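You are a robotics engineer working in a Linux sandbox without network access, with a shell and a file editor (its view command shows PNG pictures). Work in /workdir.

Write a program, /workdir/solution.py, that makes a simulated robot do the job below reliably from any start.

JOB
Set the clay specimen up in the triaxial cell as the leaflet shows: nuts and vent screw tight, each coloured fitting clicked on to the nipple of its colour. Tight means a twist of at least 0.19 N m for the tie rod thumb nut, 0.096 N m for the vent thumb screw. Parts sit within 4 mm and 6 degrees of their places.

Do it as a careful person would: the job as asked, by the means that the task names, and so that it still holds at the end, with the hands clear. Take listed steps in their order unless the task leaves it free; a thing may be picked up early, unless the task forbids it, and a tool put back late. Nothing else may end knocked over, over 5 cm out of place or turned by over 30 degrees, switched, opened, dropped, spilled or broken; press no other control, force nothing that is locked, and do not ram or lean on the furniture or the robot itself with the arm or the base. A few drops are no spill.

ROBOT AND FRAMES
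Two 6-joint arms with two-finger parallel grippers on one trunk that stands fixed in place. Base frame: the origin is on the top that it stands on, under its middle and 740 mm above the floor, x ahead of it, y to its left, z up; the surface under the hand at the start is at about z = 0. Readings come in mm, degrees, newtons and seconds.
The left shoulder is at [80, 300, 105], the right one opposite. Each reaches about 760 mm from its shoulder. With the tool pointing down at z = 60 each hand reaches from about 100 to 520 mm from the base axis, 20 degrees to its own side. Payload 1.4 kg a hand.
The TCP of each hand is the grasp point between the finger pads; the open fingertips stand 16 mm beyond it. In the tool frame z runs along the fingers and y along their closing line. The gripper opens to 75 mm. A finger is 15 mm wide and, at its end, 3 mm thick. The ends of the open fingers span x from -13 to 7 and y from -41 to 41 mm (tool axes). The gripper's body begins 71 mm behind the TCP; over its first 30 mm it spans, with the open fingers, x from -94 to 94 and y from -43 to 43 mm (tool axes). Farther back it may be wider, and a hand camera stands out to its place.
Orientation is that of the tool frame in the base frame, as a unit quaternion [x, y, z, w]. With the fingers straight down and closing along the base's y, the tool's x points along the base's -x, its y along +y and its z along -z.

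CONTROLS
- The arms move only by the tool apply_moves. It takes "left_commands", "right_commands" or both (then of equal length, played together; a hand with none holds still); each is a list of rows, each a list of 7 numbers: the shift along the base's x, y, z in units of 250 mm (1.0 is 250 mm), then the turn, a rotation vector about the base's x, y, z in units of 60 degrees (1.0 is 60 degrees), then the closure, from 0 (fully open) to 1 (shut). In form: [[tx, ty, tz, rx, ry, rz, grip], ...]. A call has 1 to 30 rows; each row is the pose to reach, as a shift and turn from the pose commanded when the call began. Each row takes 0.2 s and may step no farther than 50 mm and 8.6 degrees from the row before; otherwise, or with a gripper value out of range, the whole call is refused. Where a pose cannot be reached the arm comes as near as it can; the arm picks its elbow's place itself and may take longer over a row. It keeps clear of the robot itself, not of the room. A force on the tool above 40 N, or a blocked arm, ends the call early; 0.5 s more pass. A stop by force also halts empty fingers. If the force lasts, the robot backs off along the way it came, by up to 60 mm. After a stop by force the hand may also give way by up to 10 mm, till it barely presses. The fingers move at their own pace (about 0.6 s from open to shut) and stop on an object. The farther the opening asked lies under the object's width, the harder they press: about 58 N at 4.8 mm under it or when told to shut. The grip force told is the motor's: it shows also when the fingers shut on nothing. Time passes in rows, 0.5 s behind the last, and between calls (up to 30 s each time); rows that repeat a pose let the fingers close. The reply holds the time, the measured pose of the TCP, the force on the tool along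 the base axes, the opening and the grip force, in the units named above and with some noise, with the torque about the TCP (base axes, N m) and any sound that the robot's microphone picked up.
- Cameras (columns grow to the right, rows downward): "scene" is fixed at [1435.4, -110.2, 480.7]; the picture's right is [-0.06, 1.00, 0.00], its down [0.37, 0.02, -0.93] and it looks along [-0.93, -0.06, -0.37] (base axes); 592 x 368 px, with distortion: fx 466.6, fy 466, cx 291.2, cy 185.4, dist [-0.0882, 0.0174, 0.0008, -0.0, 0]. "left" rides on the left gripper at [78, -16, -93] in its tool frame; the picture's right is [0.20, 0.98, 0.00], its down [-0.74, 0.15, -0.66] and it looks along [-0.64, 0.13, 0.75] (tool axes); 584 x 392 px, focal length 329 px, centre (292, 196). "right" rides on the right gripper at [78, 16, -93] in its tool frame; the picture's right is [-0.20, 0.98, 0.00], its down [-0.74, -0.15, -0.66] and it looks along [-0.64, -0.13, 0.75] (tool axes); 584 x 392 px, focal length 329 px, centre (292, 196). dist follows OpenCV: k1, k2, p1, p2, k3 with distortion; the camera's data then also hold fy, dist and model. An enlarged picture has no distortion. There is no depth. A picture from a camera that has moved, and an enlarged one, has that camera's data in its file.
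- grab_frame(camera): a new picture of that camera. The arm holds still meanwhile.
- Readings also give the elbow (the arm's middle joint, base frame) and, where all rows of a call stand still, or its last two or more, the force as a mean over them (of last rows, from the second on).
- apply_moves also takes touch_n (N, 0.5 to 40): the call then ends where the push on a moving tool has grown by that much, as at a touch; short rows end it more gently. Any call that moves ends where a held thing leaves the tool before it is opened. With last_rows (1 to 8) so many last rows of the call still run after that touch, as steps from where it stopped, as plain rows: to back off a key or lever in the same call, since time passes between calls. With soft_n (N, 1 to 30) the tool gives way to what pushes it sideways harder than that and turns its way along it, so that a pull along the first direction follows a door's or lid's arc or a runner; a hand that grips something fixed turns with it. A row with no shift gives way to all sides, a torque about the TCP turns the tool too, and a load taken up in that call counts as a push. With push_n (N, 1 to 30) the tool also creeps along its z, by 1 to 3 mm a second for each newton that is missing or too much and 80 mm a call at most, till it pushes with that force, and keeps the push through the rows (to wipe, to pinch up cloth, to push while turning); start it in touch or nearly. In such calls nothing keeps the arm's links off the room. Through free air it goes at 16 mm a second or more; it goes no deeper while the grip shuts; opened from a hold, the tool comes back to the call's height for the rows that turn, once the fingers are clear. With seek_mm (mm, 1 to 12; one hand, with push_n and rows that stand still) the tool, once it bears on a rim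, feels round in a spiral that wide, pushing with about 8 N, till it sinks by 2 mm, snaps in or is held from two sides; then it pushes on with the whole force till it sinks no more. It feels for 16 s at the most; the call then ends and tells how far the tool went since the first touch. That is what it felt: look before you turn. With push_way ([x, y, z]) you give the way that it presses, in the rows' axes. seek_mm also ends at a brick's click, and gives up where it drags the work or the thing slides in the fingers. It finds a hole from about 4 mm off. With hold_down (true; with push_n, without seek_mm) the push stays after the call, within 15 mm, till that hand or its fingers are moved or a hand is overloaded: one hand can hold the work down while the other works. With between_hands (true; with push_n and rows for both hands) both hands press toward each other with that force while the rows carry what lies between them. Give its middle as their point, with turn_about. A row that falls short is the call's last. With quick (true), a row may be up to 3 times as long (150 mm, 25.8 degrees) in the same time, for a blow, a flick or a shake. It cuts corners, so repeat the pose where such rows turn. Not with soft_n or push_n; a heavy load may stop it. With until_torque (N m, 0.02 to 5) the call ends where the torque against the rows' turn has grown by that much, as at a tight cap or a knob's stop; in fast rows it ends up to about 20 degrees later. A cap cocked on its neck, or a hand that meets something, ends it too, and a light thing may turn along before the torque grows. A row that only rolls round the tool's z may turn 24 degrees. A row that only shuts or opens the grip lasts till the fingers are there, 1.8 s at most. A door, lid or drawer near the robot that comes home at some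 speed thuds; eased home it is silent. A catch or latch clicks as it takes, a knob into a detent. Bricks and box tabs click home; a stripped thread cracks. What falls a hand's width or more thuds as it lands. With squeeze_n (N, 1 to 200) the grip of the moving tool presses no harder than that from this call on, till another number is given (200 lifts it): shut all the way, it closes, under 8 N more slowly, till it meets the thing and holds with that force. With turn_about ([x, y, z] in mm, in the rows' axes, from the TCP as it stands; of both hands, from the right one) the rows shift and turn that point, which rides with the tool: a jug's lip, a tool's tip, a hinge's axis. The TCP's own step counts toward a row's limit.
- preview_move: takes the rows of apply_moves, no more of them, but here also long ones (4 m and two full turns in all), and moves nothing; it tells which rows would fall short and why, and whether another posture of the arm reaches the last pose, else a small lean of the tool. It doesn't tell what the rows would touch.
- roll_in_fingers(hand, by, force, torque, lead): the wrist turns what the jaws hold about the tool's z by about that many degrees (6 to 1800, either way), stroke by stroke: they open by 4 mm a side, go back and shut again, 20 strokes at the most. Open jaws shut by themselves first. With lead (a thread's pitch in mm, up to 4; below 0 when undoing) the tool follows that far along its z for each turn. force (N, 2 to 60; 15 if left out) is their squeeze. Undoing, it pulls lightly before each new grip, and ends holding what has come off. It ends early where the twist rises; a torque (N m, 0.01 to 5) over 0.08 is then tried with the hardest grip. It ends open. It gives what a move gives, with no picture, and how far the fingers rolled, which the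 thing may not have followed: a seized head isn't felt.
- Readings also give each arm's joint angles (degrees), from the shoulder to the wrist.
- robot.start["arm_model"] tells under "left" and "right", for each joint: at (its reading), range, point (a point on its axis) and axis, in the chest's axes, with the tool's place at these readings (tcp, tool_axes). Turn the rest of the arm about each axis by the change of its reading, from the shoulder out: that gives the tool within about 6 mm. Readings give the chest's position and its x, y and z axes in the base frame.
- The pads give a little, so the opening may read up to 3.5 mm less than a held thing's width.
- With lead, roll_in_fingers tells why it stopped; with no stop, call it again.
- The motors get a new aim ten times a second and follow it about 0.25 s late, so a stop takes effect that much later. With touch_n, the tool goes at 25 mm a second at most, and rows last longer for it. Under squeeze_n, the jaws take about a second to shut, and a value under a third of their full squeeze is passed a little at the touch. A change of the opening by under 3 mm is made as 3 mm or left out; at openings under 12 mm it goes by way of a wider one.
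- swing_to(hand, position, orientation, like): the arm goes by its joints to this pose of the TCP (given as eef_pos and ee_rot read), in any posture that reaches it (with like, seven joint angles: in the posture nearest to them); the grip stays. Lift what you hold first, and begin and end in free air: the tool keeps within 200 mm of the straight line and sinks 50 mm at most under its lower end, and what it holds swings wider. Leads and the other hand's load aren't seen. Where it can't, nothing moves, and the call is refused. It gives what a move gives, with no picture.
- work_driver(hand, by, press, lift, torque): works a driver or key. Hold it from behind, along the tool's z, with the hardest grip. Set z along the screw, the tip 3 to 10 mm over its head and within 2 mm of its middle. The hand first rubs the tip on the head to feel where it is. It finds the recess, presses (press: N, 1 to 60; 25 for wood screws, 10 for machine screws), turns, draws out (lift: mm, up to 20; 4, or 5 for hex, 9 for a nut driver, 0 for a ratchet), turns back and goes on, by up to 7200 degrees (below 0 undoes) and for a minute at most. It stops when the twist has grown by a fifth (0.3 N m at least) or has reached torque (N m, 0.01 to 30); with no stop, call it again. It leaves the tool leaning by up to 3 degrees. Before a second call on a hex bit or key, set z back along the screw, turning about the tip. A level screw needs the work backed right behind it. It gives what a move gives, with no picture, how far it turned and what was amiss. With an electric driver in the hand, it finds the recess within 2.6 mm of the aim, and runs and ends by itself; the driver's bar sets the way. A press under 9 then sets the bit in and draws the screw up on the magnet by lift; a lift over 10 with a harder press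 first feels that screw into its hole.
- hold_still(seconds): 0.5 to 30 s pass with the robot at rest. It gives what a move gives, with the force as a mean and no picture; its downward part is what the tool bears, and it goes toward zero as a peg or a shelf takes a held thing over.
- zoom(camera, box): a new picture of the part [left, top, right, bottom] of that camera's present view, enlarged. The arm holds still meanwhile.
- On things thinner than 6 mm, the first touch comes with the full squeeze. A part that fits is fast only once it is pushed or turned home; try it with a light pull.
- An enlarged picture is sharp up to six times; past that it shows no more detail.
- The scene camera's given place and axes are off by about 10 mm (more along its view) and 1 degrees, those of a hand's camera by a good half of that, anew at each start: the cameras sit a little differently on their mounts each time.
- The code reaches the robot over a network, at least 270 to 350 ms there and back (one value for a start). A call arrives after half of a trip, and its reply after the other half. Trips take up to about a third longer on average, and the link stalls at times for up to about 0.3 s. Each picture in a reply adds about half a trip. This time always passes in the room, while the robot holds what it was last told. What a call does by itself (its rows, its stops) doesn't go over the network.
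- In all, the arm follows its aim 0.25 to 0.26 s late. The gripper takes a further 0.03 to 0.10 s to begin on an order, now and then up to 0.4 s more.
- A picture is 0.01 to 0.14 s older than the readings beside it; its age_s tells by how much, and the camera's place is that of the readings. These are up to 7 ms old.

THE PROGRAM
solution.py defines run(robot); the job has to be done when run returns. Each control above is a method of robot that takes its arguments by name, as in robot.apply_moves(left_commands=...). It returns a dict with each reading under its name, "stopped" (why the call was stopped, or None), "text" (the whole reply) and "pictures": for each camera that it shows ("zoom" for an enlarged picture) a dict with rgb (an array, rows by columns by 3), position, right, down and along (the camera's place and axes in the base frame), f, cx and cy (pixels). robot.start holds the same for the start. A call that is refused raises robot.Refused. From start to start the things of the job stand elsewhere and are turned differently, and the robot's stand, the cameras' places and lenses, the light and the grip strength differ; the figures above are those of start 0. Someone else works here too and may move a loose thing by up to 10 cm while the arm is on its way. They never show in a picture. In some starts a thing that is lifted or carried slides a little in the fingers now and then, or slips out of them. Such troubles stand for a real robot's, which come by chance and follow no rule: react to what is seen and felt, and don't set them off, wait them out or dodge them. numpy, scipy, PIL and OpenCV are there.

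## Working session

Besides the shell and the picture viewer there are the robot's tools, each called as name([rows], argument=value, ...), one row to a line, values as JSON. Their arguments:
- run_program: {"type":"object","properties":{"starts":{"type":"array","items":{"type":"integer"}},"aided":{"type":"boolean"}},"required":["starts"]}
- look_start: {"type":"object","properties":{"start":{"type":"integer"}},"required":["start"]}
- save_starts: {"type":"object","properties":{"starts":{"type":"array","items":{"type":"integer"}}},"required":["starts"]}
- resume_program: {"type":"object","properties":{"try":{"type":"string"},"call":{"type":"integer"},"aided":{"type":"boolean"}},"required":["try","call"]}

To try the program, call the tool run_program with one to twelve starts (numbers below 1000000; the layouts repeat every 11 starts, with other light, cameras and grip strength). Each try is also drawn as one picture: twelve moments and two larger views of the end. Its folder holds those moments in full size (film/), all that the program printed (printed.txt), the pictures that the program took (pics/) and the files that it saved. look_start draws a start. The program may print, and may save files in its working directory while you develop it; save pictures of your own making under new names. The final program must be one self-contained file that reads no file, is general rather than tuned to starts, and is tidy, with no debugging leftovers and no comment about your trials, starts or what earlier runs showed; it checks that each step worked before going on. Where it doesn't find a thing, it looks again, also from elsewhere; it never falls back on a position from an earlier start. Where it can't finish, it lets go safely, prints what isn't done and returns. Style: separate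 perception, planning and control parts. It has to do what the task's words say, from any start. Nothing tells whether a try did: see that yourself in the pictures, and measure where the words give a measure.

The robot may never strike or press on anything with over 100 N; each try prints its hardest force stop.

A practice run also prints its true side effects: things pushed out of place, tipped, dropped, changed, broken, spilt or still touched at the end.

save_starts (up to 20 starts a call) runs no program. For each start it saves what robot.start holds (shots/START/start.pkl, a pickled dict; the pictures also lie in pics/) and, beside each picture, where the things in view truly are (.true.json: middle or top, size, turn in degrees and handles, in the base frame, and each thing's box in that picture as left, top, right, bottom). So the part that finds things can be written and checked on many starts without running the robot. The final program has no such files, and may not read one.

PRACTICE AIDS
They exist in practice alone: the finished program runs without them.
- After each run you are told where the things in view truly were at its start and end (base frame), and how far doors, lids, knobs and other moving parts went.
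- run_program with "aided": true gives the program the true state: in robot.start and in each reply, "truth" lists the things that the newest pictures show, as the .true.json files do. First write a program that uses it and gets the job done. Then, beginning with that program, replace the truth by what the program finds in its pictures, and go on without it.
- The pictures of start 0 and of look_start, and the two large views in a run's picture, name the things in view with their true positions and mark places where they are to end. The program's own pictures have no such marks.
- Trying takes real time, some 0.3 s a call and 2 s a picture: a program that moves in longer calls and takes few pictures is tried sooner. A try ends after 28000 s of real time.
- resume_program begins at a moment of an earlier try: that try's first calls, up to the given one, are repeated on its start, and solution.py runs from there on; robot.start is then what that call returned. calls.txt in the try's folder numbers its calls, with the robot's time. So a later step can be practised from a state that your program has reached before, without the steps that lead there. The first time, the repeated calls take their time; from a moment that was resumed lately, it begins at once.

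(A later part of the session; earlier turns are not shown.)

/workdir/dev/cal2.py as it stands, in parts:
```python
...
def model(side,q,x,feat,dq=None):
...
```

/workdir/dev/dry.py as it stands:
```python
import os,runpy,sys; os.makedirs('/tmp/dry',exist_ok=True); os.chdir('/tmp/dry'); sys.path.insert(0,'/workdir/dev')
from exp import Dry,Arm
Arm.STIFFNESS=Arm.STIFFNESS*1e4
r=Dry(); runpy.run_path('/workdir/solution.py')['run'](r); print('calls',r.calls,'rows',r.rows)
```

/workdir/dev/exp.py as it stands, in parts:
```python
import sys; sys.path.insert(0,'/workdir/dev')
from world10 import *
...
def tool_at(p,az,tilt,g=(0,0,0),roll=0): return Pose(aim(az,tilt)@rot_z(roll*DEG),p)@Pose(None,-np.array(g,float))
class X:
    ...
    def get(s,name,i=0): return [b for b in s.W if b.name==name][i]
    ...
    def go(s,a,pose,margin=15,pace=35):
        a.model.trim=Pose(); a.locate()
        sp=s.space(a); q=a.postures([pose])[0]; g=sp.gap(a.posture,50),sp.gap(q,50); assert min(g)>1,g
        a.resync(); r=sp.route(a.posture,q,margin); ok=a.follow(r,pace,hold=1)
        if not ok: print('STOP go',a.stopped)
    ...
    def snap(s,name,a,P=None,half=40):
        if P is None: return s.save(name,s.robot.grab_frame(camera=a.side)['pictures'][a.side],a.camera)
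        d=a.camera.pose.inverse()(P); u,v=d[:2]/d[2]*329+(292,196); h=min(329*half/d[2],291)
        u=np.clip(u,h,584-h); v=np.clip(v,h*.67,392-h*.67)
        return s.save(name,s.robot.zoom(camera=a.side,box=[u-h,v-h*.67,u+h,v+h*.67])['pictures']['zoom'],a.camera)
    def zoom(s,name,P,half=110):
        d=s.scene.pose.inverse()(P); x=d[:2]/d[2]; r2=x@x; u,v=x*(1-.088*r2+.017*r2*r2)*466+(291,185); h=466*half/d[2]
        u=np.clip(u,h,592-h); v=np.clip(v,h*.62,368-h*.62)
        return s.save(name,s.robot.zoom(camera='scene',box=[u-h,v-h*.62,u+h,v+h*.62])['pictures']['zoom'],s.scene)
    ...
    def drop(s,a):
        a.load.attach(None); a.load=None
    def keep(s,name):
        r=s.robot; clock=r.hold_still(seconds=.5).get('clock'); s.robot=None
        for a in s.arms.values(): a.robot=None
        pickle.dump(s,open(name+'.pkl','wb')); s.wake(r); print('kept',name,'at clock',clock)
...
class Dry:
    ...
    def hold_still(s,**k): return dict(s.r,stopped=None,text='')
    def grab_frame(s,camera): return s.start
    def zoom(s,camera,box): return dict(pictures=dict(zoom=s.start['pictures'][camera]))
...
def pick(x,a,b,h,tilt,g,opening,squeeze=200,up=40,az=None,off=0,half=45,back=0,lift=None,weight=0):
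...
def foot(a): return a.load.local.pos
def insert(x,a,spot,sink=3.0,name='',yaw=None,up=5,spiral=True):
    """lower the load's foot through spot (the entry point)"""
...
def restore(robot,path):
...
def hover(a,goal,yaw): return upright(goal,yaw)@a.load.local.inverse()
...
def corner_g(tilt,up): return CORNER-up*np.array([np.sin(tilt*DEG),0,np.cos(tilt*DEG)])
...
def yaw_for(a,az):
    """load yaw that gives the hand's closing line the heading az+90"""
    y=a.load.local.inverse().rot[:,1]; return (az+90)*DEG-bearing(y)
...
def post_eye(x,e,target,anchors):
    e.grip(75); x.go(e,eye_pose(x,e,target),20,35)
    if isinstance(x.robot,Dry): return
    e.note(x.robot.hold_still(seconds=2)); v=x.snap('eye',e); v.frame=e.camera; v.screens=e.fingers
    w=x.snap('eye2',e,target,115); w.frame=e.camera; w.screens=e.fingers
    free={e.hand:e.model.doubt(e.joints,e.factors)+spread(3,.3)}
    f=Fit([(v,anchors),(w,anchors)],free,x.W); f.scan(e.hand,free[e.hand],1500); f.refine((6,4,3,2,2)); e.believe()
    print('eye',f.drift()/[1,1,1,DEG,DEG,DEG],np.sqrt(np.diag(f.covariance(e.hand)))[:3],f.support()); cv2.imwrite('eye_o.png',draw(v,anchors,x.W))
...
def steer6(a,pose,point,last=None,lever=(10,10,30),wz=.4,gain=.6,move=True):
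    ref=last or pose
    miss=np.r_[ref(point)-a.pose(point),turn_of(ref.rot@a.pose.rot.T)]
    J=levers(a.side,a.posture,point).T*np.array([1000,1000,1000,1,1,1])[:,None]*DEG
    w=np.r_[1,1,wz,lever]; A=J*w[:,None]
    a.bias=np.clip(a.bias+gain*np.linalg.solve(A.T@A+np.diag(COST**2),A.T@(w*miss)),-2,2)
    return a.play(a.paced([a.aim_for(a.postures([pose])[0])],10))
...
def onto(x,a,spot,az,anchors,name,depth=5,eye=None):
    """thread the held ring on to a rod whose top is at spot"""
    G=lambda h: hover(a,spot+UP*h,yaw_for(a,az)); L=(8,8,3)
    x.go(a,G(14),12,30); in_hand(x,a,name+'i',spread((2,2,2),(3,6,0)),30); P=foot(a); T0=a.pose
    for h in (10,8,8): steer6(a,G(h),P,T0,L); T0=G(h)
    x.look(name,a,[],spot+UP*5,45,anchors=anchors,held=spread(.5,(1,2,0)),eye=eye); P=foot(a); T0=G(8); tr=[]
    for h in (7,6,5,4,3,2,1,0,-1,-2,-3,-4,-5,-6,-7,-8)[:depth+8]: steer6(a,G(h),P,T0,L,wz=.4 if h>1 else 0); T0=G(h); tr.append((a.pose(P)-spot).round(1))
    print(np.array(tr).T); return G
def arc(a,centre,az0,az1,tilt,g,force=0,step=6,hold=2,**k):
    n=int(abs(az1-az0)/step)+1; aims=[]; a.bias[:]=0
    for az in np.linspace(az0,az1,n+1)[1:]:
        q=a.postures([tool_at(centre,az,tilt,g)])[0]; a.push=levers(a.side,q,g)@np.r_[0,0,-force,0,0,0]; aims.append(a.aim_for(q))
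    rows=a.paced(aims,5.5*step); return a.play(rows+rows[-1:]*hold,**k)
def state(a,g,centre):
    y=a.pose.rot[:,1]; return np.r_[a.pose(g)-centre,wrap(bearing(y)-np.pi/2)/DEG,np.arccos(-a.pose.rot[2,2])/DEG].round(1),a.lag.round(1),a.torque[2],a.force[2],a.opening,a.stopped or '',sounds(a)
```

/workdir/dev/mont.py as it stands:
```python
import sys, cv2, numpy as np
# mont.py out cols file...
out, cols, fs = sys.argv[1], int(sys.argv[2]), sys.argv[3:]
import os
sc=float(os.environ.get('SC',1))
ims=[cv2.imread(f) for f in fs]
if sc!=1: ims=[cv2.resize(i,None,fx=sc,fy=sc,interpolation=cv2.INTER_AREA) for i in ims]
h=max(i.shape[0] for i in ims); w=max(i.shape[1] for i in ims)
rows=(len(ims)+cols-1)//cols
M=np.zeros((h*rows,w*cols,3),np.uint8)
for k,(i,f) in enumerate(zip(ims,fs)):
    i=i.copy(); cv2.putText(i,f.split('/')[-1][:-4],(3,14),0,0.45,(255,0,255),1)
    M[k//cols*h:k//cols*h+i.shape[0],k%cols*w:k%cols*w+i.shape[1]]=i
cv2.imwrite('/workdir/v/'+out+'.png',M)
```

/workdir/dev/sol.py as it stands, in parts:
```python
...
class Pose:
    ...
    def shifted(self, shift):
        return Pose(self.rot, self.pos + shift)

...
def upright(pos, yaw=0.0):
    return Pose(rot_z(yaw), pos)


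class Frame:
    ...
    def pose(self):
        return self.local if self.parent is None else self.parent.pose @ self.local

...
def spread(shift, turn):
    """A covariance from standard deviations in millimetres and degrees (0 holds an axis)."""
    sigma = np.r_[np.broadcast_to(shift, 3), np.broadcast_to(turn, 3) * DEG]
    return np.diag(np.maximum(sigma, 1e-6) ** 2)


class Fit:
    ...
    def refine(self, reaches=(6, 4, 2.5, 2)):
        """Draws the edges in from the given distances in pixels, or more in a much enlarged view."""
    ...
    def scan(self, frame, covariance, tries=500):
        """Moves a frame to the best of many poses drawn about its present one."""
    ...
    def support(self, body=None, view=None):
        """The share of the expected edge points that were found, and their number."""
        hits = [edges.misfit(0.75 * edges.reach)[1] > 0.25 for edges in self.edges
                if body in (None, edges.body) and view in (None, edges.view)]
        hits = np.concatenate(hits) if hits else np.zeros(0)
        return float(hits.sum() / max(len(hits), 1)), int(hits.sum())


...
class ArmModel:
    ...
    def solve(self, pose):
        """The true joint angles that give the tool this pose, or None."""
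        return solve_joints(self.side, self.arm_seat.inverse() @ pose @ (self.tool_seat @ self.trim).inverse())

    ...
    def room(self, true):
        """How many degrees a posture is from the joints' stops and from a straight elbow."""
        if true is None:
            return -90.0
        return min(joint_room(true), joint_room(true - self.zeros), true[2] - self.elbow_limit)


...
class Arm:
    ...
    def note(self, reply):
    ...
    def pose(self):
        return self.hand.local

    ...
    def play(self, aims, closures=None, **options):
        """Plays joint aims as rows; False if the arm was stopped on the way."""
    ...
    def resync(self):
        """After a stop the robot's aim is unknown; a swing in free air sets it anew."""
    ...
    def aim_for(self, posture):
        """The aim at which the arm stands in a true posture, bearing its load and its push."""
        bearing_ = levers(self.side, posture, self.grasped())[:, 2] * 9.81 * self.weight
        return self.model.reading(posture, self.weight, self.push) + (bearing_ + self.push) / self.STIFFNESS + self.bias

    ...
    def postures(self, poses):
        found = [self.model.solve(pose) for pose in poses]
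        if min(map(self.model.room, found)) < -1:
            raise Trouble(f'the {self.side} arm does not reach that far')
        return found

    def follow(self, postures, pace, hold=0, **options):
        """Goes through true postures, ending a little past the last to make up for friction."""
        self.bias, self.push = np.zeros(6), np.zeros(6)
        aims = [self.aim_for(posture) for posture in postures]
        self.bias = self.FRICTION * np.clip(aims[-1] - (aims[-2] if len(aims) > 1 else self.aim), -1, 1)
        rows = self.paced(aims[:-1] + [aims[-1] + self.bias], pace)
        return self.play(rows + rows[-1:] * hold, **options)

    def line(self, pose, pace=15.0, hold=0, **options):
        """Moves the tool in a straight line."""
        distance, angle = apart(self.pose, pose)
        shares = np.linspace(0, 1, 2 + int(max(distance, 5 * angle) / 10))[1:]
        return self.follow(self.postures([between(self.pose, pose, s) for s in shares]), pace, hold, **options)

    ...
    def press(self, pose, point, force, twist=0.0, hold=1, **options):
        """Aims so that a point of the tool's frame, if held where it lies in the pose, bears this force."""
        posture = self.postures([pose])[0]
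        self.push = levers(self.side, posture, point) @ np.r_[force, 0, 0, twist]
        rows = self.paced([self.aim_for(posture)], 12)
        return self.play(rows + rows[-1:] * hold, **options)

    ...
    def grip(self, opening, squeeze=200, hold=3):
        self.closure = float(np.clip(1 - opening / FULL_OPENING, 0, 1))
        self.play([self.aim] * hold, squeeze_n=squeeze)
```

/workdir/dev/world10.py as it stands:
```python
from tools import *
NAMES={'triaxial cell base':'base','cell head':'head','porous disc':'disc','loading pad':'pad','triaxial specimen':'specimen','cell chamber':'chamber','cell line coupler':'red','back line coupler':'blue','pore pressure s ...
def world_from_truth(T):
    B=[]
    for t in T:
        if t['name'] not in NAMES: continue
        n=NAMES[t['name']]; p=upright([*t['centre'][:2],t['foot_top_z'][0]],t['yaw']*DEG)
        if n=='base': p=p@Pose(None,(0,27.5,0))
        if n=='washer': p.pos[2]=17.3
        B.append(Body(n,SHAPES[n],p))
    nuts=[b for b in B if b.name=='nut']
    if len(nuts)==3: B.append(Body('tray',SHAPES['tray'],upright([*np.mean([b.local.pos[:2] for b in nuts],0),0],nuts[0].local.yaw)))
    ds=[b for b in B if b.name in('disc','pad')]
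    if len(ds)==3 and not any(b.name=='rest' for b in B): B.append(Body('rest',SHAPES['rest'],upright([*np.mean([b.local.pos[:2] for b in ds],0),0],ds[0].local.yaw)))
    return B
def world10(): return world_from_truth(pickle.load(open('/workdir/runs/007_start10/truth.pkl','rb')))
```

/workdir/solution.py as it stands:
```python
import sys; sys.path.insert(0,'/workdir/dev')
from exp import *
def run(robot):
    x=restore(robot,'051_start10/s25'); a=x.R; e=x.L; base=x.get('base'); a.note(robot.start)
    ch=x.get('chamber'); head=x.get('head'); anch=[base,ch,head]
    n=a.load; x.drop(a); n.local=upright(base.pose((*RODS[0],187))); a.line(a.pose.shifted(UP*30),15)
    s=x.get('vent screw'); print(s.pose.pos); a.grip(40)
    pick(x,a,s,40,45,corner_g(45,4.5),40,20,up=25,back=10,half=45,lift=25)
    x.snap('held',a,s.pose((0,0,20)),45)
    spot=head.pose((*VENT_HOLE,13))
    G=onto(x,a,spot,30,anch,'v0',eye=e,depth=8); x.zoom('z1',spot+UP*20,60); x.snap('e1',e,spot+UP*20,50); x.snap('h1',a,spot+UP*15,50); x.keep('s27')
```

View /workdir/v/m.png

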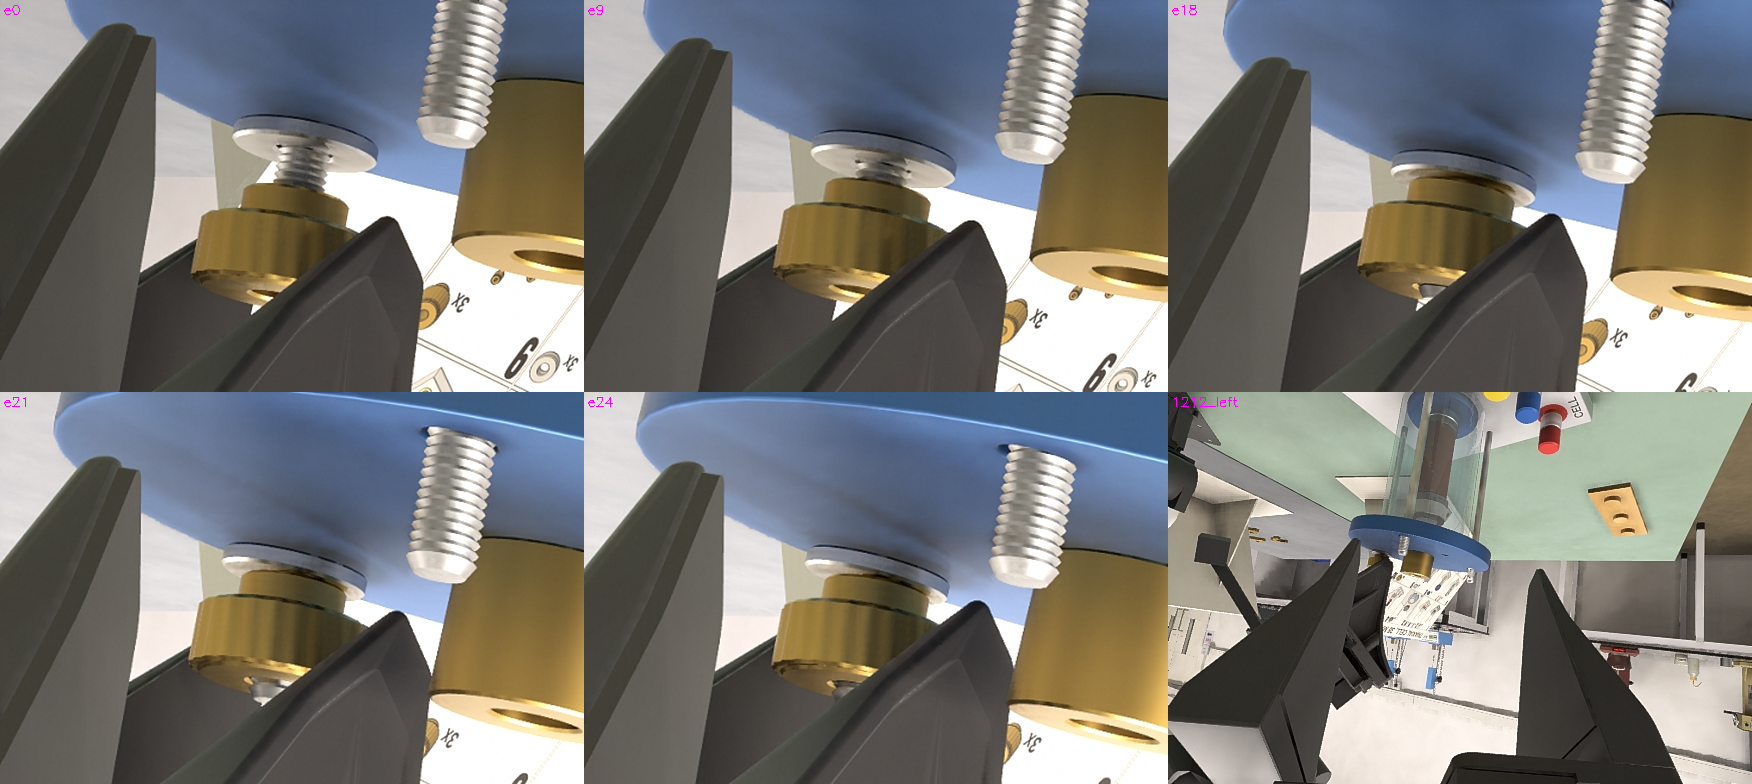

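```bash
cd /workdir; python3 - <<'EOF'
s=open('solution.py').read()
s=s.replace("    s=x.get('vent screw');","    E=e.pose; print(E.pos,e.joints); q=e.posture.copy(); q[0]-=45; e.resync(); e.follow([q],40)\n    s=x.get('vent screw');")
s=s.replace("    spot=head","    spot=head")
s=s.replace("G=onto(x,a,spot,30,anch,'v0',eye=e,depth=8);","x.go(a,hover(a,spot+UP*40,yaw_for(a,30)),12,35); post_eye(x,e,spot,anch); G=onto(x,a,spot,30,anch,'v0',eye=e,depth=8);")
open('solution.py','w').write(s)
EOF
python3 dev/dry.py | head -4
```

```text
[372.08  77.42 244.06] [ 26.28  10.87  68.73  73.22  59.01 -42.61]
[183. 166.  12.]
  best az [  1.15 110.    17.71  35.74]
at vent screw pos [185.67 160.14  61.89] err [ 0.45  0.25 -0.88] [ 0.03  0.04 -0.05] lag [ 0.  0.  0. -0.  0.  0.] F [ 1.5 -0.1  0.6] T [0.01 0.01 0.  ] w 40.0 0.0 
```

resume_program(try="051_start10", call=922)

```text
start 10: the program ran to its end; ended at 1432 s after 54 calls; force stops 0; side effects: tx vent is still touched; picture: runs/056_start10/film.png
truly, at the start (base frame, mm): triaxial cell base middle [409.0, -94.0, 99.0], turned 145.0 degrees; porous disc middle [815.0, -264.0, 20.0], turned 128.0 degrees; porous disc middle [772.0, -209.0, 20.0], turned 128.0 degrees; triaxial specimen middle [648.0, -73.0, 38.0], turned 166.0 degrees; loading pad middle [729.0, -154.0, 24.0], turned 128.0 degrees; cell chamber middle [545.0, -268.0, 71.0], turned 119.0 degrees; cell head middle [668.0, -375.0, 18.0], turned 141.0 degrees; loading ram middle [123.0, 129.0, 53.0], turned 121.0 degrees; tie rod thumb nut middle [217.0, -26.0, 16.0], turned 121.0 degrees; tie rod thumb nut middle [186.0, 25.0, 16.0], turned 121.0 degrees; tie rod thumb nut middle [155.0, 76.0, 16.0], turned 121.0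 degrees; vent thumb screw middle [183.0, 166.0, 35.0], turned 121.0 degrees; cell line coupler middle [400.0, 222.0, 17.0], turned 120.0 degrees; back line coupler middle [493.0, 89.0, 17.0], turned 119.0 degrees; pore pressure sensor middle [453.0, 174.0, 25.0], turned 161.0 degrees; leaflet middle [466.0, -519.0, 133.0], turned 124.0 degrees
truly, at the end (base frame, mm): triaxial cell base middle [408.0, -94.0, 99.0], turned 145.0 degrees; porous disc middle [393.0, -117.0, 42.0], turned -168.0 degrees; porous disc middle [394.0, -118.0, 126.0], turned 175.0 degrees; triaxial specimen middle [391.0, -118.0, 84.0], turned 113.0 degrees; loading pad middle [393.0, -117.0, 138.0], turned 176.0 degrees; cell chamber middle [392.0, -117.0, 93.0], turned 152.0 degrees; cell head middle [392.0, -116.0, 182.0], turned 145.0 degrees; tie rod washer middle [359.0, -165.0, 179.0], turned 92.0 degrees; loading ram middle [123.0, 128.0, 53.0], turned 123.0 degrees; tie rod thumb nut middle [359.0, -164.0, 195.0], turned 42.0 degrees; tie rod thumb nut middle [155.0, 75.0, 16.0], turned 121.0 degrees; vent thumb screw middle [411.0, -89.0, 198.0], turned 40.0 degrees; cell line coupler middle [494.0, -64.0, 44.0], turned 86.0 degrees; back line coupler middle [452.0, -34.0, 44.0], turned 110.0 degrees; pore pressure sensor middle [409.0, -3.0, 52.0], turned 141.0 degrees; fittings rack middle [200.0, 68.0, 19.0], turned 121.0 degrees
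[372.08  77.42 244.06] [ 26.28  10.87  68.73  73.22  59.01 -42.61]
[183. 166.  12.]
  best az [  1.15 110.    17.71  35.74]
  look pickvent14 hand [ 1.57 -1.82 -1.86 -0.22 -0.45 -0.34] sd [0.09 0.23 0.14] ['0.83/227', '0.91/227']
  look pickvent14 vent screw [-3.72 -1.53 -0.   -0.   -0.    0.  ] sd [0.18 0.17 0.  ] ['0.83/227', '0.93/110']
at vent screw pos [188.6  157.81  63.15] err [0.15 0.32 0.38] [ 0.83 -0.92 -0.16] lag [-0.25  0.17 -1.42  2.19 -0.48  0.02] F [0.9 1.1 0.8] T [0.   0.01 0.02] w 39.6 0.2 
gripped pos [187.49 156.5   62.57] err [-0.96 -0.98 -0.2 ] [ 0.43 -0.78 -0.01] lag [-0.31  0.17 -1.33  1.62 -0.43  0.16] F [-0.42 -0.63 -0.11] T [0.04 0.02 0.  ] w 19.2 15.6 
lifted pos [187.69 154.8   84.21] err [ 0.2  -1.7  -3.36] [ 0.19 -0.56 -0.22] lag [-0.16  0.31 -1.7   1.71 -0.55  0.02] F [ 0.52 -0.01 -1.36] T [ 0.02 -0.04  0.01] w 19.2 16.0 
eye (0.5583333333333333, 110, 36) [359.83  92.3  240.4 ]
eye [-1.18  0.39 -0.55 -0.14 -0.01 -0.29] [0.16 0.12 0.1 ] (0.9638958858102435, 1148)
  in hand v0i [-0.63 -0.01  0.18 -1.59 -1.39 -0.  ] 0.97/224
  look v0 hand [-0.08 -1.7   0.31 -0.55 -0.56 -0.04] sd [0.03 0.05 0.06] ['1.00/18', '0.87/143', '0.89/131']
  look v0 hand [-0.17 -0.35  0.21  0.02  0.02  0.02] sd [0.14 0.1  0.14] ['1.00/18', '0.87/143', '0.89/131']
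  look v0 vent screw [-0.42  0.28 -0.23  1.05  2.1  -0.  ] sd [0.12 0.09 0.06] ['0.97/65', '0.92/83', '0.89/77']
[[ 0.4  1.  -0.1 -0.3  0.2  0.8 -0.5 -0.5 -0.4  0.1  0.2  0.2  0.2  0.3  0.6  0.7]
 [-1.4 -1.6 -0.8  0.7  0.3 -0.2  1.2  0.7  0.3 -0.   0.3  0.3  0.3  0.1  0.4  0.3]
 [ 5.8  5.7  4.6  4.2  3.7  2.4  0.9 -0.1 -0.5 -1.9 -2.2 -2.2 -2.2 -2.3 -2.3 -2.3]]
kept s27 at clock 1431.7
```

```bash
cd /workdir; R=runs/056_start10; python3 dev/mont.py m 3 $R/held.png $R/v0_ho.png $R/v0_eo.png $R/z1.png $R/e1.png $R/h1.png
```

```text
(no output)
```

View /workdir/v/m.png

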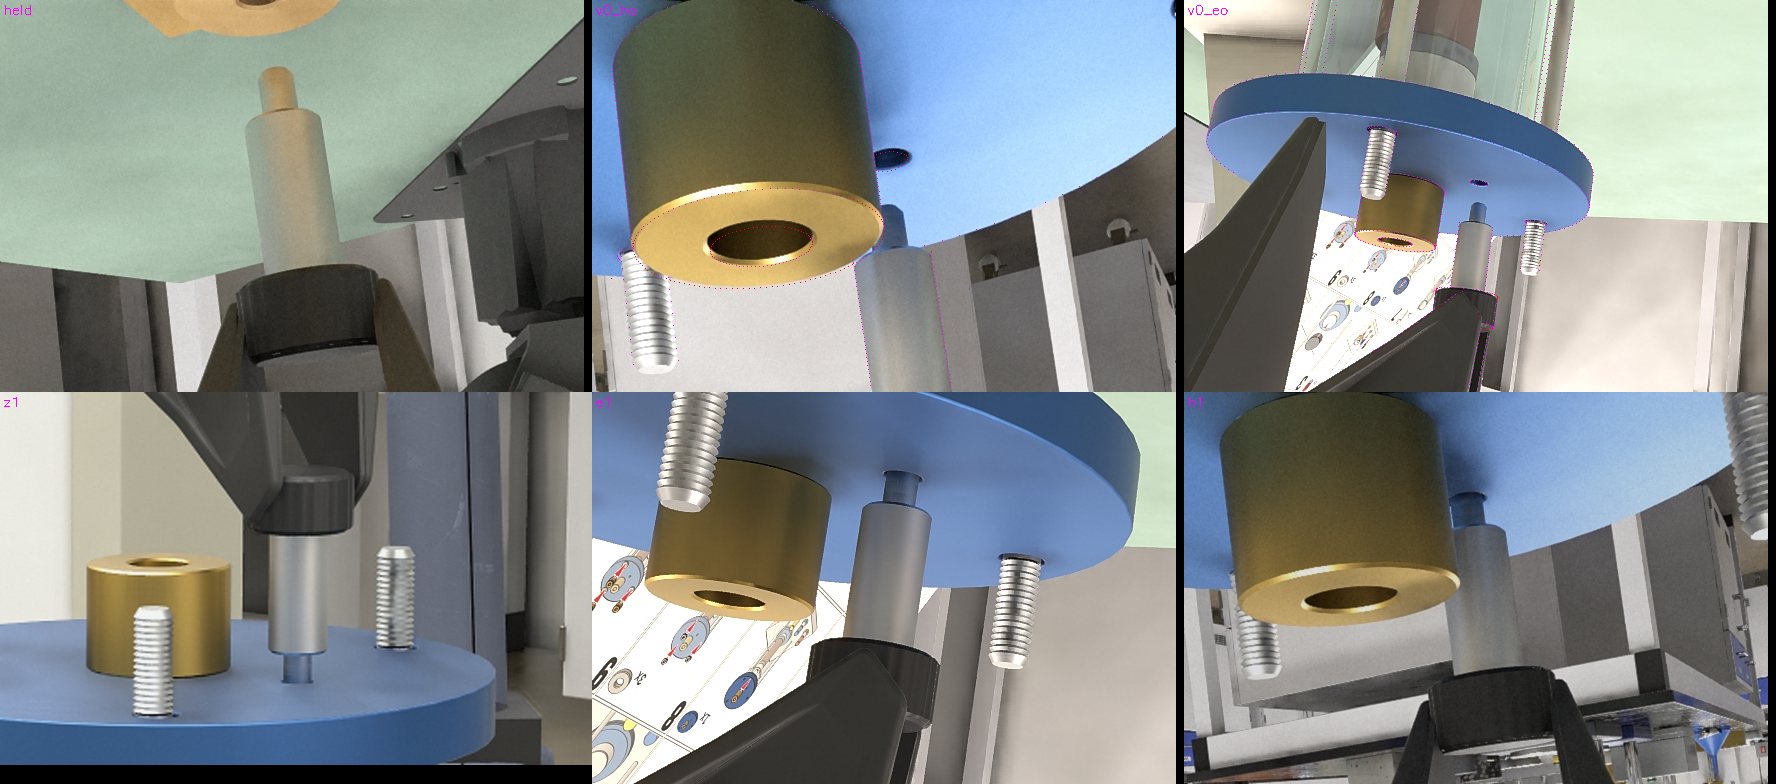

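```bash
cd /workdir; cat >> dev/exp.py <<'EOF'
def stroke_rows(a,c,hi,lo,tilt,g,shut,wide,step):
    def turn(p,q):
        n=int(np.ceil(abs(q-p)/step)); return [a.aim_for(a.postures([tool_at(c,az,tilt,g)])[0]) for az in np.linspace(p,q,n+1)[1:]]
    cw,back=turn(hi,lo),turn(lo,hi); s,w=1-shut/75,1-wide/75
    rows=[back[-1]]+cw+[cw[-1]]+[cw[-1]]+back+[back[-1]]
    return rows,[s]*(len(cw)+2)+[w]*(len(back)+2)
def part_z(x,e,n,name,P,half=45):
    v=x.snap(name,e,P,half); v.frame=e.camera; v.screens=x.R.fingers+e.fingers
    if isinstance(x.robot,Dry): return
    c=spread((.3,.3,2),0); f=Fit([(v,[n])],{n:c},x.W); f.scan(n,c); f.refine(); print('  part',n.pose.pos,'%.2f/%d'%f.support())
EOF
cat > solution.py <<'EOF'
import sys; sys.path.insert(0,'/workdir/dev')
from exp import *
def run(robot):
    x=restore(robot,'056_start10/s27'); a=x.R; e=x.L; base=x.get('base'); a.note(robot.start); head=x.get('head')
    s=a.load; spot=head.pose((*VENT_HOLE,13)); g=corner_g(46,4.5); print(*state(a,foot(a),spot))
    c=spot+UP*38.5; print([(az,round(a.model.room(a.model.solve(tool_at(c,az,46,g))),1)) for az in range(-60,100,10)])
    arc(a,c,30,-30,46,g,1.5,6,1); print(*state(a,g,c)); x.drop(a); s.local=upright(spot-UP*2.2); a.press(tool_at(c,-30,46,g),g,(0,0,0)); a.grip(36,200,1)
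    part_z(x,e,s,'e0',spot+UP*20)
    hi,lo=75,-35; arc(a,c,-30,hi,46,g,0,8,1)
    for k in range(13):
        a.push[:]=0; c=s.pose((0,0,40))
        rows,cl=stroke_rows(a,c,hi,lo,46,g,19,36,23); t=robot.hold_still(seconds=.5)['clock'] if k==0 and not isinstance(robot,Dry) else 0
        if k%3==2:
            m=cl.index(cl[-1]); a.play(rows[:m],cl[:m],quick=True); print('   end',*state(a,g,c),a.squeeze); a.play(rows[m:],cl[m:],quick=True); a.play(rows,cl,quick=True)
        else: a.play(rows*2,cl*2,quick=True)
        print(k,len(rows),*state(a,g,c),a.text.split('\n')[0][:60]); part_z(x,e,s,f'e{k+1}',spot+UP*20)
        if a.stopped: break
    x.keep('s28')
EOF
python3 dev/dry.py | head -8
```

```text
[ -41.4 -208.2  -93.7   -0.1    5.6] [ 27.9 -23.   17.1 -35.3  -2.4  -1.2] 0.0 0.6 75.0  []
[(-60, -90.0), (-50, -90.0), (-40, -16.0), (-30, np.float64(-0.6)), (-20, np.float64(10.3)), (-10, np.float64(18.5)), (0, np.float64(24.6)), (10, np.float64(28.8)), (20, np.float64(31.4)), (30, np.float64(32.5)), (40, np.float64(32.1)), (50, np.float64(30.3)), (60, np.float64(26.8)), (70, np.float64(21.6)), (80, np.float64(14.4)), (90, 4.3)]
[  0.3  -0.5  -0.1 -30.1  46. ] [ 0. -0.  0. -0.  0. -0.] 0.0 0.6 0.0  ['']
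Traceback (most recent call last):
  File "/workdir/dev/dry.py", line 4, in <module>
    r=Dry(); runpy.run_path('/workdir/solution.py')['run'](r); print('calls',r.calls,'rows',r.rows)
             ~~~~~~~~~~~~~~~~~~~~~~~~~~~~~~~~~~~~~~~~~~~~~^^^
  File "/workdir/solution.py", line 12, in run
    rows,cl=stroke_rows(a,c,hi,lo,46,g,19,36,23); t=robot.hold_still(seconds=.5)['clock'] if k==0 and not isinstance(robot,Dry) else 0
            ~~~~~~~~~~~^^^^^^^^^^^^^^^^^^^^^^^^^
  File "/workdir/dev/exp.py", line 290, in stroke_rows
    cw,back=turn(hi,lo),turn(lo,hi); s,w=1-shut/75,1-wide/75
            ~~~~^^^^^^^
  File "/workdir/dev/exp.py", line 289, in turn
    n=int(np.ceil(abs(q-p)/step)); return [a.aim_for(a.postures([tool_at(c,az,tilt,g)])[0]) for az in np.linspace(p,q,n+1)[1:]]
                                                     ~~~~~~~~~~^^^^^^^^^^^^^^^^^^^^^^^^
  File "/workdir/dev/sol.py", line 1052, in postures
    raise Trouble(f'the {self.side} arm does not reach that far')
sol.Trouble: the right arm does not reach that far
```

resume_program(try="056_start10", call=976)

```text
start 10: the program crashed; ended at 1442 s after 5 calls; force stops 0; side effects: none; picture: runs/057_start10/film.png
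truly, at the start (base frame, mm): triaxial cell base middle [409.0, -94.0, 99.0], turned 145.0 degrees; porous disc middle [815.0, -264.0, 20.0], turned 128.0 degrees; porous disc middle [772.0, -209.0, 20.0], turned 128.0 degrees; triaxial specimen middle [648.0, -73.0, 38.0], turned 166.0 degrees; loading pad middle [729.0, -154.0, 24.0], turned 128.0 degrees; cell chamber middle [545.0, -268.0, 71.0], turned 119.0 degrees; cell head middle [668.0, -375.0, 18.0], turned 141.0 degrees; loading ram middle [123.0, 129.0, 53.0], turned 121.0 degrees; tie rod thumb nut middle [217.0, -26.0, 16.0], turned 121.0 degrees; tie rod thumb nut middle [186.0, 25.0, 16.0], turned 121.0 degrees; tie rod thumb nut middle [155.0, 76.0, 16.0], turned 121.0 degrees; vent thumb screw middle [183.0, 166.0, 35.0], turned 121.0 degrees; cell line coupler middle [400.0, 222.0, 17.0], turned 120.0 degrees; back line coupler middle [493.0, 89.0, 17.0], turned 119.0 degrees; pore pressure sensor middle [453.0, 174.0, 25.0], turned 161.0 degrees; leaflet middle [466.0, -519.0, 133.0], turned 124.0 degrees
truly, at the end (base frame, mm): triaxial cell base middle [408.0, -94.0, 99.0], turned 145.0 degrees; porous disc middle [393.0, -117.0, 42.0], turned -168.0 degrees; porous disc middle [394.0, -118.0, 126.0], turned 175.0 degrees; triaxial specimen middle [391.0, -118.0, 84.0], turned 113.0 degrees; loading pad middle [393.0, -117.0, 138.0], turned 176.0 degrees; cell chamber middle [392.0, -117.0, 93.0], turned 152.0 degrees; cell head middle [392.0, -116.0, 182.0], turned 145.0 degrees; tie rod washer middle [359.0, -165.0, 179.0], turned 92.0 degrees; loading ram middle [123.0, 128.0, 53.0], turned 123.0 degrees; tie rod thumb nut middle [359.0, -164.0, 195.0], turned 42.0 degrees; tie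 rod thumb nut middle [155.0, 75.0, 16.0], turned 121.0 degrees; vent thumb screw middle [411.0, -89.0, 197.0], turned -19.0 degrees; cell line coupler middle [494.0, -64.0, 44.0], turned 86.0 degrees; back line coupler middle [452.0, -34.0, 44.0], turned 110.0 degrees; pore pressure sensor middle [409.0, -3.0, 52.0], turned 141.0 degrees; fittings rack middle [200.0, 68.0, 19.0], turned 121.0 degrees
[ 0.7  0.3 -2.3 29.5 47.3] [-0.5  0.9 -0.9  1.1 -1.   0.1] 0.0 2.63 19.2  []
[(-60, -90.0), (-50, -90.0), (-40, -16.0), (-30, np.float64(-0.6)), (-20, np.float64(10.3)), (-10, np.float64(18.5)), (0, np.float64(24.6)), (10, np.float64(28.8)), (20, np.float64(31.4)), (30, np.float64(32.5)), (40, np.float64(32.1)), (50, np.float64(30.3)), (60, np.float64(26.8)), (70, np.float64(21.6)), (80, np.float64(14.4)), (90, 4.3)]
[ -1.4   0.3  -0.6 -29.4  46.2] [-0.3  1.5 -1.6  1.7 -0.8  0.6] 0.05 -1.6 19.2  []
  part [412.63 -89.58 174.29] 0.83/165
Traceback (most recent call last):
  File "solution.py", line 12, in run
    rows,cl=stroke_rows(a,c,hi,lo,46,g,19,36,23); t=robot.hold_still(seconds=.5)['clock'] if k==0 and not isinstance(robot,Dry) else 0
            ~~~~~~~~~~~^^^^^^^^^^^^^^^^^^^^^^^^^
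  File "/workdir/dev/exp.py", line 290, in stroke_rows
    cw,back=turn(hi,lo),turn(lo,hi); s,w=1-shut/75,1-wide/75
            ~~~~^^^^^^^
  File "/workdir/dev/exp.py", line 289, in turn
    n=int(np.ceil(abs(q-p)/step)); return [a.aim_for(a.postures([tool_at(c,az,tilt,g)])[0]) for az in np.linspace(p,q,n+1)[1:]]
                                                     ~~~~~~~~~~^^^^^^^^^^^^^^^^^^^^^^^^
  File "/workdir/dev/sol.py", line 1052, in postures
    raise Trouble(f'the {self.side} arm does not reach that far')
sol.Trouble: the right arm does not reach that far
```

```bash
cd /workdir; head -14 runs/057_start10/printed.txt; tail -12 runs/057_start10/calls.txt
```

```text
[ 0.7  0.3 -2.3 29.5 47.3] [-0.5  0.9 -0.9  1.1 -1.   0.1] 0.0 2.63 19.2  []
[(-60, -90.0), (-50, -90.0), (-40, -16.0), (-30, np.float64(-0.6)), (-20, np.float64(10.3)), (-10, np.float64(18.5)), (0, np.float64(24.6)), (10, np.float64(28.8)), (20, np.float64(31.4)), (30, np.float64(32.5)), (40, np.float64(32.1)), (50, np.float64(30.3)), (60, np.float64(26.8)), (70, np.float64(21.6)), (80, np.float64(14.4)), (90, 4.3)]
[ -1.4   0.3  -0.6 -29.4  46.2] [-0.3  1.5 -1.6  1.7 -0.8  0.6] 0.05 -1.6 19.2  []
  part [412.63 -89.58 174.29] 0.83/165
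Traceback (most recent call last):
  File "solution.py", line 12, in run
    rows,cl=stroke_rows(a,c,hi,lo,46,g,19,36,23); t=robot.hold_still(seconds=.5)['clock'] if k==0 and not isinstance(robot,Dry) else 0
            ~~~~~~~~~~~^^^^^^^^^^^^^^^^^^^^^^^^^
  File "/workdir/dev/exp.py", line 290, in stroke_rows
    cw,back=turn(hi,lo),turn(lo,hi); s,w=1-shut/75,1-wide/75
970 1426.3 s apply_moves
971 1427.3 s apply_moves
972 1428.6 s apply_moves
973 1429.0 s zoom
974 1429.5 s zoom
975 1430.2 s zoom
976 1431.7 s hold_still
977 1435.1 s apply_moves
978 1436.3 s apply_moves
979 1437.7 s apply_moves
980 1438.0 s zoom
981 1442.2 s apply_moves
```

```bash
cd /workdir; sed -i 's/hi,lo=75,-35/hi,lo=75,-22/' solution.py; python3 dev/dry.py | tail -3
```

```text
12 14 [-0.3  0.5  0.  75.1 46. ] [-0. -0.  0.  0.  0.  0.] 0.0 0.6 36.0  [''] 
kept s28 at clock 0.0
calls 25 rows 394
```

resume_program(try="056_start10", call=976)

```text
start 10: the program ran to its end; ended at 1556 s after 41 calls; force stops 0; side effects: none; picture: runs/058_start10/film.png
truly, at the start (base frame, mm): triaxial cell base middle [409.0, -94.0, 99.0], turned 145.0 degrees; porous disc middle [815.0, -264.0, 20.0], turned 128.0 degrees; porous disc middle [772.0, -209.0, 20.0], turned 128.0 degrees; triaxial specimen middle [648.0, -73.0, 38.0], turned 166.0 degrees; loading pad middle [729.0, -154.0, 24.0], turned 128.0 degrees; cell chamber middle [545.0, -268.0, 71.0], turned 119.0 degrees; cell head middle [668.0, -375.0, 18.0], turned 141.0 degrees; loading ram middle [123.0, 129.0, 53.0], turned 121.0 degrees; tie rod thumb nut middle [217.0, -26.0, 16.0], turned 121.0 degrees; tie rod thumb nut middle [186.0, 25.0, 16.0], turned 121.0 degrees; tie rod thumb nut middle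 [155.0, 76.0, 16.0], turned 121.0 degrees; vent thumb screw middle [183.0, 166.0, 35.0], turned 121.0 degrees; cell line coupler middle [400.0, 222.0, 17.0], turned 120.0 degrees; back line coupler middle [493.0, 89.0, 17.0], turned 119.0 degrees; pore pressure sensor middle [453.0, 174.0, 25.0], turned 161.0 degrees; leaflet middle [466.0, -519.0, 133.0], turned 124.0 degrees
truly, at the end (base frame, mm): triaxial cell base middle [408.0, -94.0, 99.0], turned 145.0 degrees; porous disc middle [393.0, -117.0, 42.0], turned -168.0 degrees; porous disc middle [394.0, -118.0, 126.0], turned 175.0 degrees; triaxial specimen middle [391.0, -118.0, 84.0], turned 113.0 degrees; loading pad middle [393.0, -117.0, 138.0], turned 176.0 degrees; cell chamber middle [392.0, -117.0, 93.0], turned 152.0 degrees; cell head middle [393.0, -117.0, 182.0], turned 144.0 degrees; loading ram middle [123.0, 128.0, 53.0], turned 123.0 degrees; tie rod thumb nut middle [359.0, -164.0, 195.0], turned 42.0 degrees; tie rod thumb nut middle [155.0, 75.0, 16.0], turned 121.0 degrees; vent thumb screw middle [412.0, -90.0, 192.0], turned 43.0 degrees; cell line coupler middle [494.0, -64.0, 44.0], turned 86.0 degrees; back line coupler middle [452.0, -34.0, 44.0], turned 110.0 degrees; pore pressure sensor middle [409.0, -3.0, 52.0], turned 141.0 degrees; fittings rack middle [200.0, 68.0, 19.0], turned 121.0 degrees; disc rest middle [749.0, -232.0, 8.0], turned 145.0 degrees
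p.float64(28.8)), (20, np.float64(31.4)), (30, np.float64(32.5)), (40, np.float64(32.1)), (50, np.float64(30.3)), (60, np.float64(26.8)), (70, np.float64(21.6)), (80, np.float64(14.4)), (90, 4.3)]
[ -0.9  -0.7  -0.4 -29.1  46.1] [-0.1  1.5 -1.5  1.8 -0.6  1.3] 0.01 -0.5 19.2  []
  part [412.62 -89.58 174.3 ] 0.82/166
0 14 [-3.6  0.6 -2.5 74.7 46. ] [-0.4  1.7 -2.9  2.1 -0.8 -0.6] -0.03 -1.9 35.7  [] clock: 1450.5
  part [412.43 -89.48 173.83] 0.81/225
1 14 [-2.8  1.3 -1.6 74.9 46.2] [-0.4  1.6 -2.7  2.1 -0.5 -0.4] -0.02 -4.2 35.7  [] clock: 1458.5
  part [412.45 -89.34 173.45] 0.83/217
   end [ -0.8  -1.   -1.2 -21.6  46.4] [-0.3  0.3 -0.8  0.4 -0.6  0.6] 0.04 -0.3 19.8  [] 4.9
2 14 [-3.7 -0.  -2.2 74.8 46.3] [-0.2  2.  -3.4  2.4 -0.4 -0.4] -0.02 -2.1 35.7  [] clock: 1468.3
  part [412.48 -89.19 172.77] 0.82/232
3 14 [-2.9 -0.1 -2.3 74.6 46.2] [-0.3  1.8 -3.1  2.4 -0.6 -0.7] -0.07 -3.6 35.7  [] clock: 1476.4
  part [412.52 -89.05 172.24] 0.81/219
4 14 [-3.7 -0.4 -2.4 74.7 46. ] [-0.3  1.8 -3.   2.  -0.6 -0.5] -0.03 -1.9 35.7  [] clock: 1484.4
  part [412.5 -88.9 171.7] 0.82/232
   end [ -1.1  -1.3  -1.3 -21.7  46.4] [-0.3  0.5 -1.1  0.5 -0.5  0.4] 0.04 -0.6 19.5  [] 4.5
5 14 [-3.5  0.4 -2.3 74.9 46.3] [-0.2  1.7 -3.   2.2 -0.3 -0.4] -0.04 -2.1 35.7  [] clock: 1494.2
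  part [412.57 -88.78 171.15] 0.82/232
6 14 [-3.9 -0.  -2.3 75.  46.2] [-0.2  1.8 -3.   2.  -0.3 -0.2] -0.06 -2.0 35.7  [] clock: 1502.1
  part [412.54 -88.67 170.61] 0.82/231
7 14 [-3.2 -0.5 -2.1 74.5 46.1] [-0.3  1.9 -3.1  2.3 -0.8 -0.7] -0.02 -0.2 35.7  [] clock: 1510.0
  part [412.74 -88.49 170.02] 0.82/233
   end [ -1.7  -1.5  -1.7 -21.5  46.2] [-0.3  0.3 -0.9  0.2 -0.5  0.7] 0.01 0.6 19.8  [] 4.6
8 14 [-4.3  0.1 -2.8 74.9 46.2] [-0.3  2.  -3.4  2.4 -0.4 -0.3] -0.06 -2.2 35.7  [] clock: 1519.7
  part [412.53 -88.49 169.49] 0.82/232
9 14 [-1.8  0.9 -1.6 74.8 46.2] [-0.4  1.4 -2.4  2.  -0.6 -0.4] -0.04 -3.3 35.7  [] clock: 1527.9
  part [412.5  -88.43 169.2 ] 0.92/228
10 14 [-3.9 -0.5 -2.5 74.7 46. ] [-0.3  1.9 -3.2  2.2 -0.7 -0.4] -0.02 -1.7 36.0  [] clock: 1535.8
  part [412.4  -88.42 168.34] 0.83/234
   end [  0.5  -2.5  -0.8 -21.7  46.6] [-0.   0.5 -1.1  0.9 -0.6  0.8] 0.07 -0.2 19.8  [] 4.3
11 14 [-2.   0.4 -1.4 74.9 46.3] [-0.2  1.6 -2.7  2.3 -0.5 -0.3] -0.01 -3.8 36.3  [] clock: 1545.5
  part [412.5  -88.27 168.46] 0.95/243
12 14 [-2.8  0.2 -2.2 74.8 46.2] [-0.3  1.7 -2.9  2.2 -0.5 -0.4] -0.05 -1.8 36.3  [] clock: 1553.9
  part [413.34 -87.94 168.35] 0.83/234
kept s28 at clock 1556.0
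```

```bash
cd /workdir; head -14 runs/058_start10/printed.txt; tail -12 runs/058_start10/calls.txt
```

```text
[ 0.7  0.3 -2.3 29.5 47.3] [-0.5  0.9 -0.9  1.1 -1.   0.1] 0.0 2.63 19.2  []
[(-60, -90.0), (-50, -90.0), (-40, -16.0), (-30, np.float64(-0.6)), (-20, np.float64(10.3)), (-10, np.float64(18.5)), (0, np.float64(24.6)), (10, np.float64(28.8)), (20, np.float64(31.4)), (30, np.float64(32.5)), (40, np.float64(32.1)), (50, np.float64(30.3)), (60, np.float64(26.8)), (70, np.float64(21.6)), (80, np.float64(14.4)), (90, 4.3)]
[ -0.9  -0.7  -0.4 -29.1  46.1] [-0.1  1.5 -1.5  1.8 -0.6  1.3] 0.01 -0.5 19.2  []
  part [412.62 -89.58 174.3 ] 0.82/166
0 14 [-3.6  0.6 -2.5 74.7 46. ] [-0.4  1.7 -2.9  2.1 -0.8 -0.6] -0.03 -1.9 35.7  [] clock: 1450.5
  part [412.43 -89.48 173.83] 0.81/225
1 14 [-2.8  1.3 -1.6 74.9 46.2] [-0.4  1.6 -2.7  2.1 -0.5 -0.4] -0.02 -4.2 35.7  [] clock: 1458.5
  part [412.45 -89.34 173.45] 0.83/217
   end [ -0.8  -1.   -1.2 -21.6  46.4] [-0.3  0.3 -0.8  0.4 -0.6  0.6] 0.04 -0.3 19.8  [] 4.9
2 14 [-3.7 -0.  -2.2 74.8 46.3] [-0.2  2.  -3.4  2.4 -0.4 -0.4] -0.02 -2.1 35.7  [] clock: 1468.3
  part [412.48 -89.19 172.77] 0.82/232
3 14 [-2.9 -0.1 -2.3 74.6 46.2] [-0.3  1.8 -3.1  2.4 -0.6 -0.7] -0.07 -3.6 35.7  [] clock: 1476.4
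  part [412.52 -89.05 172.24] 0.81/219
4 14 [-3.7 -0.4 -2.4 74.7 46. ] [-0.3  1.8 -3.   2.  -0.6 -0.5] -0.03 -1.9 35.7  [] clock: 1484.4
1006 1520.1 s zoom
1007 1527.9 s apply_moves
1008 1528.2 s zoom
1009 1535.8 s apply_moves
1010 1536.1 s zoom
1011 1538.9 s apply_moves
1012 1541.4 s apply_moves
1013 1545.5 s apply_moves
1014 1545.9 s zoom
1015 1553.9 s apply_moves
1016 1554.4 s zoom
1017 1556.0 s hold_still
```

```bash
cd /workdir
cat > solution.py <<'EOF'
import sys; sys.path.insert(0,'/workdir/dev')
from exp import *
def truth(x,word):
    if isinstance(x.robot,Dry): return
    r=x.robot.grab_frame(camera='left'); T=r['truth']; T=T['things'] if isinstance(T,dict) else T
    return [(t['centre'],t['yaw']) for t in T if word in t['name'] and t['centre'][2]>150]
def run(robot):
    x=restore(robot,'058_start10/s28'); a=x.R; e=x.L; base=x.get('base'); head=x.get('head'); ch=x.get('chamber'); anch=[base,ch,head]
    if not isinstance(robot,Dry): a.note(robot.start)
    s=x.get('vent screw'); s.local=upright(head.pose((*VENT_HOLE,5))); g=corner_g(46,4.5); c=s.pose((0,0,41)); az=75
    for sq in (15,25,35,200):
        arc(a,c,az,40,46,g,0,8,0); a.grip(0,sq,5)
        arc(a,c,40,5,46,g,0,6,2); print(sq,a.squeeze,*state(a,g,c)); az=5; a.grip(36,sq,1); print('    ',truth(x,'vent'))
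    a.line(a.pose.shifted(UP*30),15)
    q=e.posture.copy(); E=q.copy(); q[0]-=45; e.follow([q],45)
    r=x.get('ram'); print(r.pose.pos); pick(x,a,r,83,45,corner_g(45,4.5),40,25,up=25,back=10,half=60,lift=45,weight=.1)
    spot=head.pose((0,0,35)); x.go(a,hover(a,spot+UP*20,yaw_for(a,20)),12,35); post_eye(x,e,spot,anch); x.keep('s29')
    G=onto(x,a,spot,20,anch,'r0',eye=e,depth=8); P=foot(a); T0=G(-8)
    for h in range(-12,-58,-5): steer6(a,G(h),P,T0,(8,8,3),wz=0); T0=G(h); print(h,*state(a,P,spot))
    x.zoom('z1',spot,70); x.snap('e1',e,spot,70)
EOF
python3 dev/dry.py | tail -3
```

```text
-52 [  0.   -0.1 -52.2  20.   45.1] [ 0.  0. -0.  0.  0.  0.] 0.0 0.6 0.0  ['']
-57 [  0.   -0.1 -57.2  20.   45.1] [ 0.  0. -0.  0.  0.  0.] 0.0 0.6 0.0  ['']
calls 58 rows 182
```

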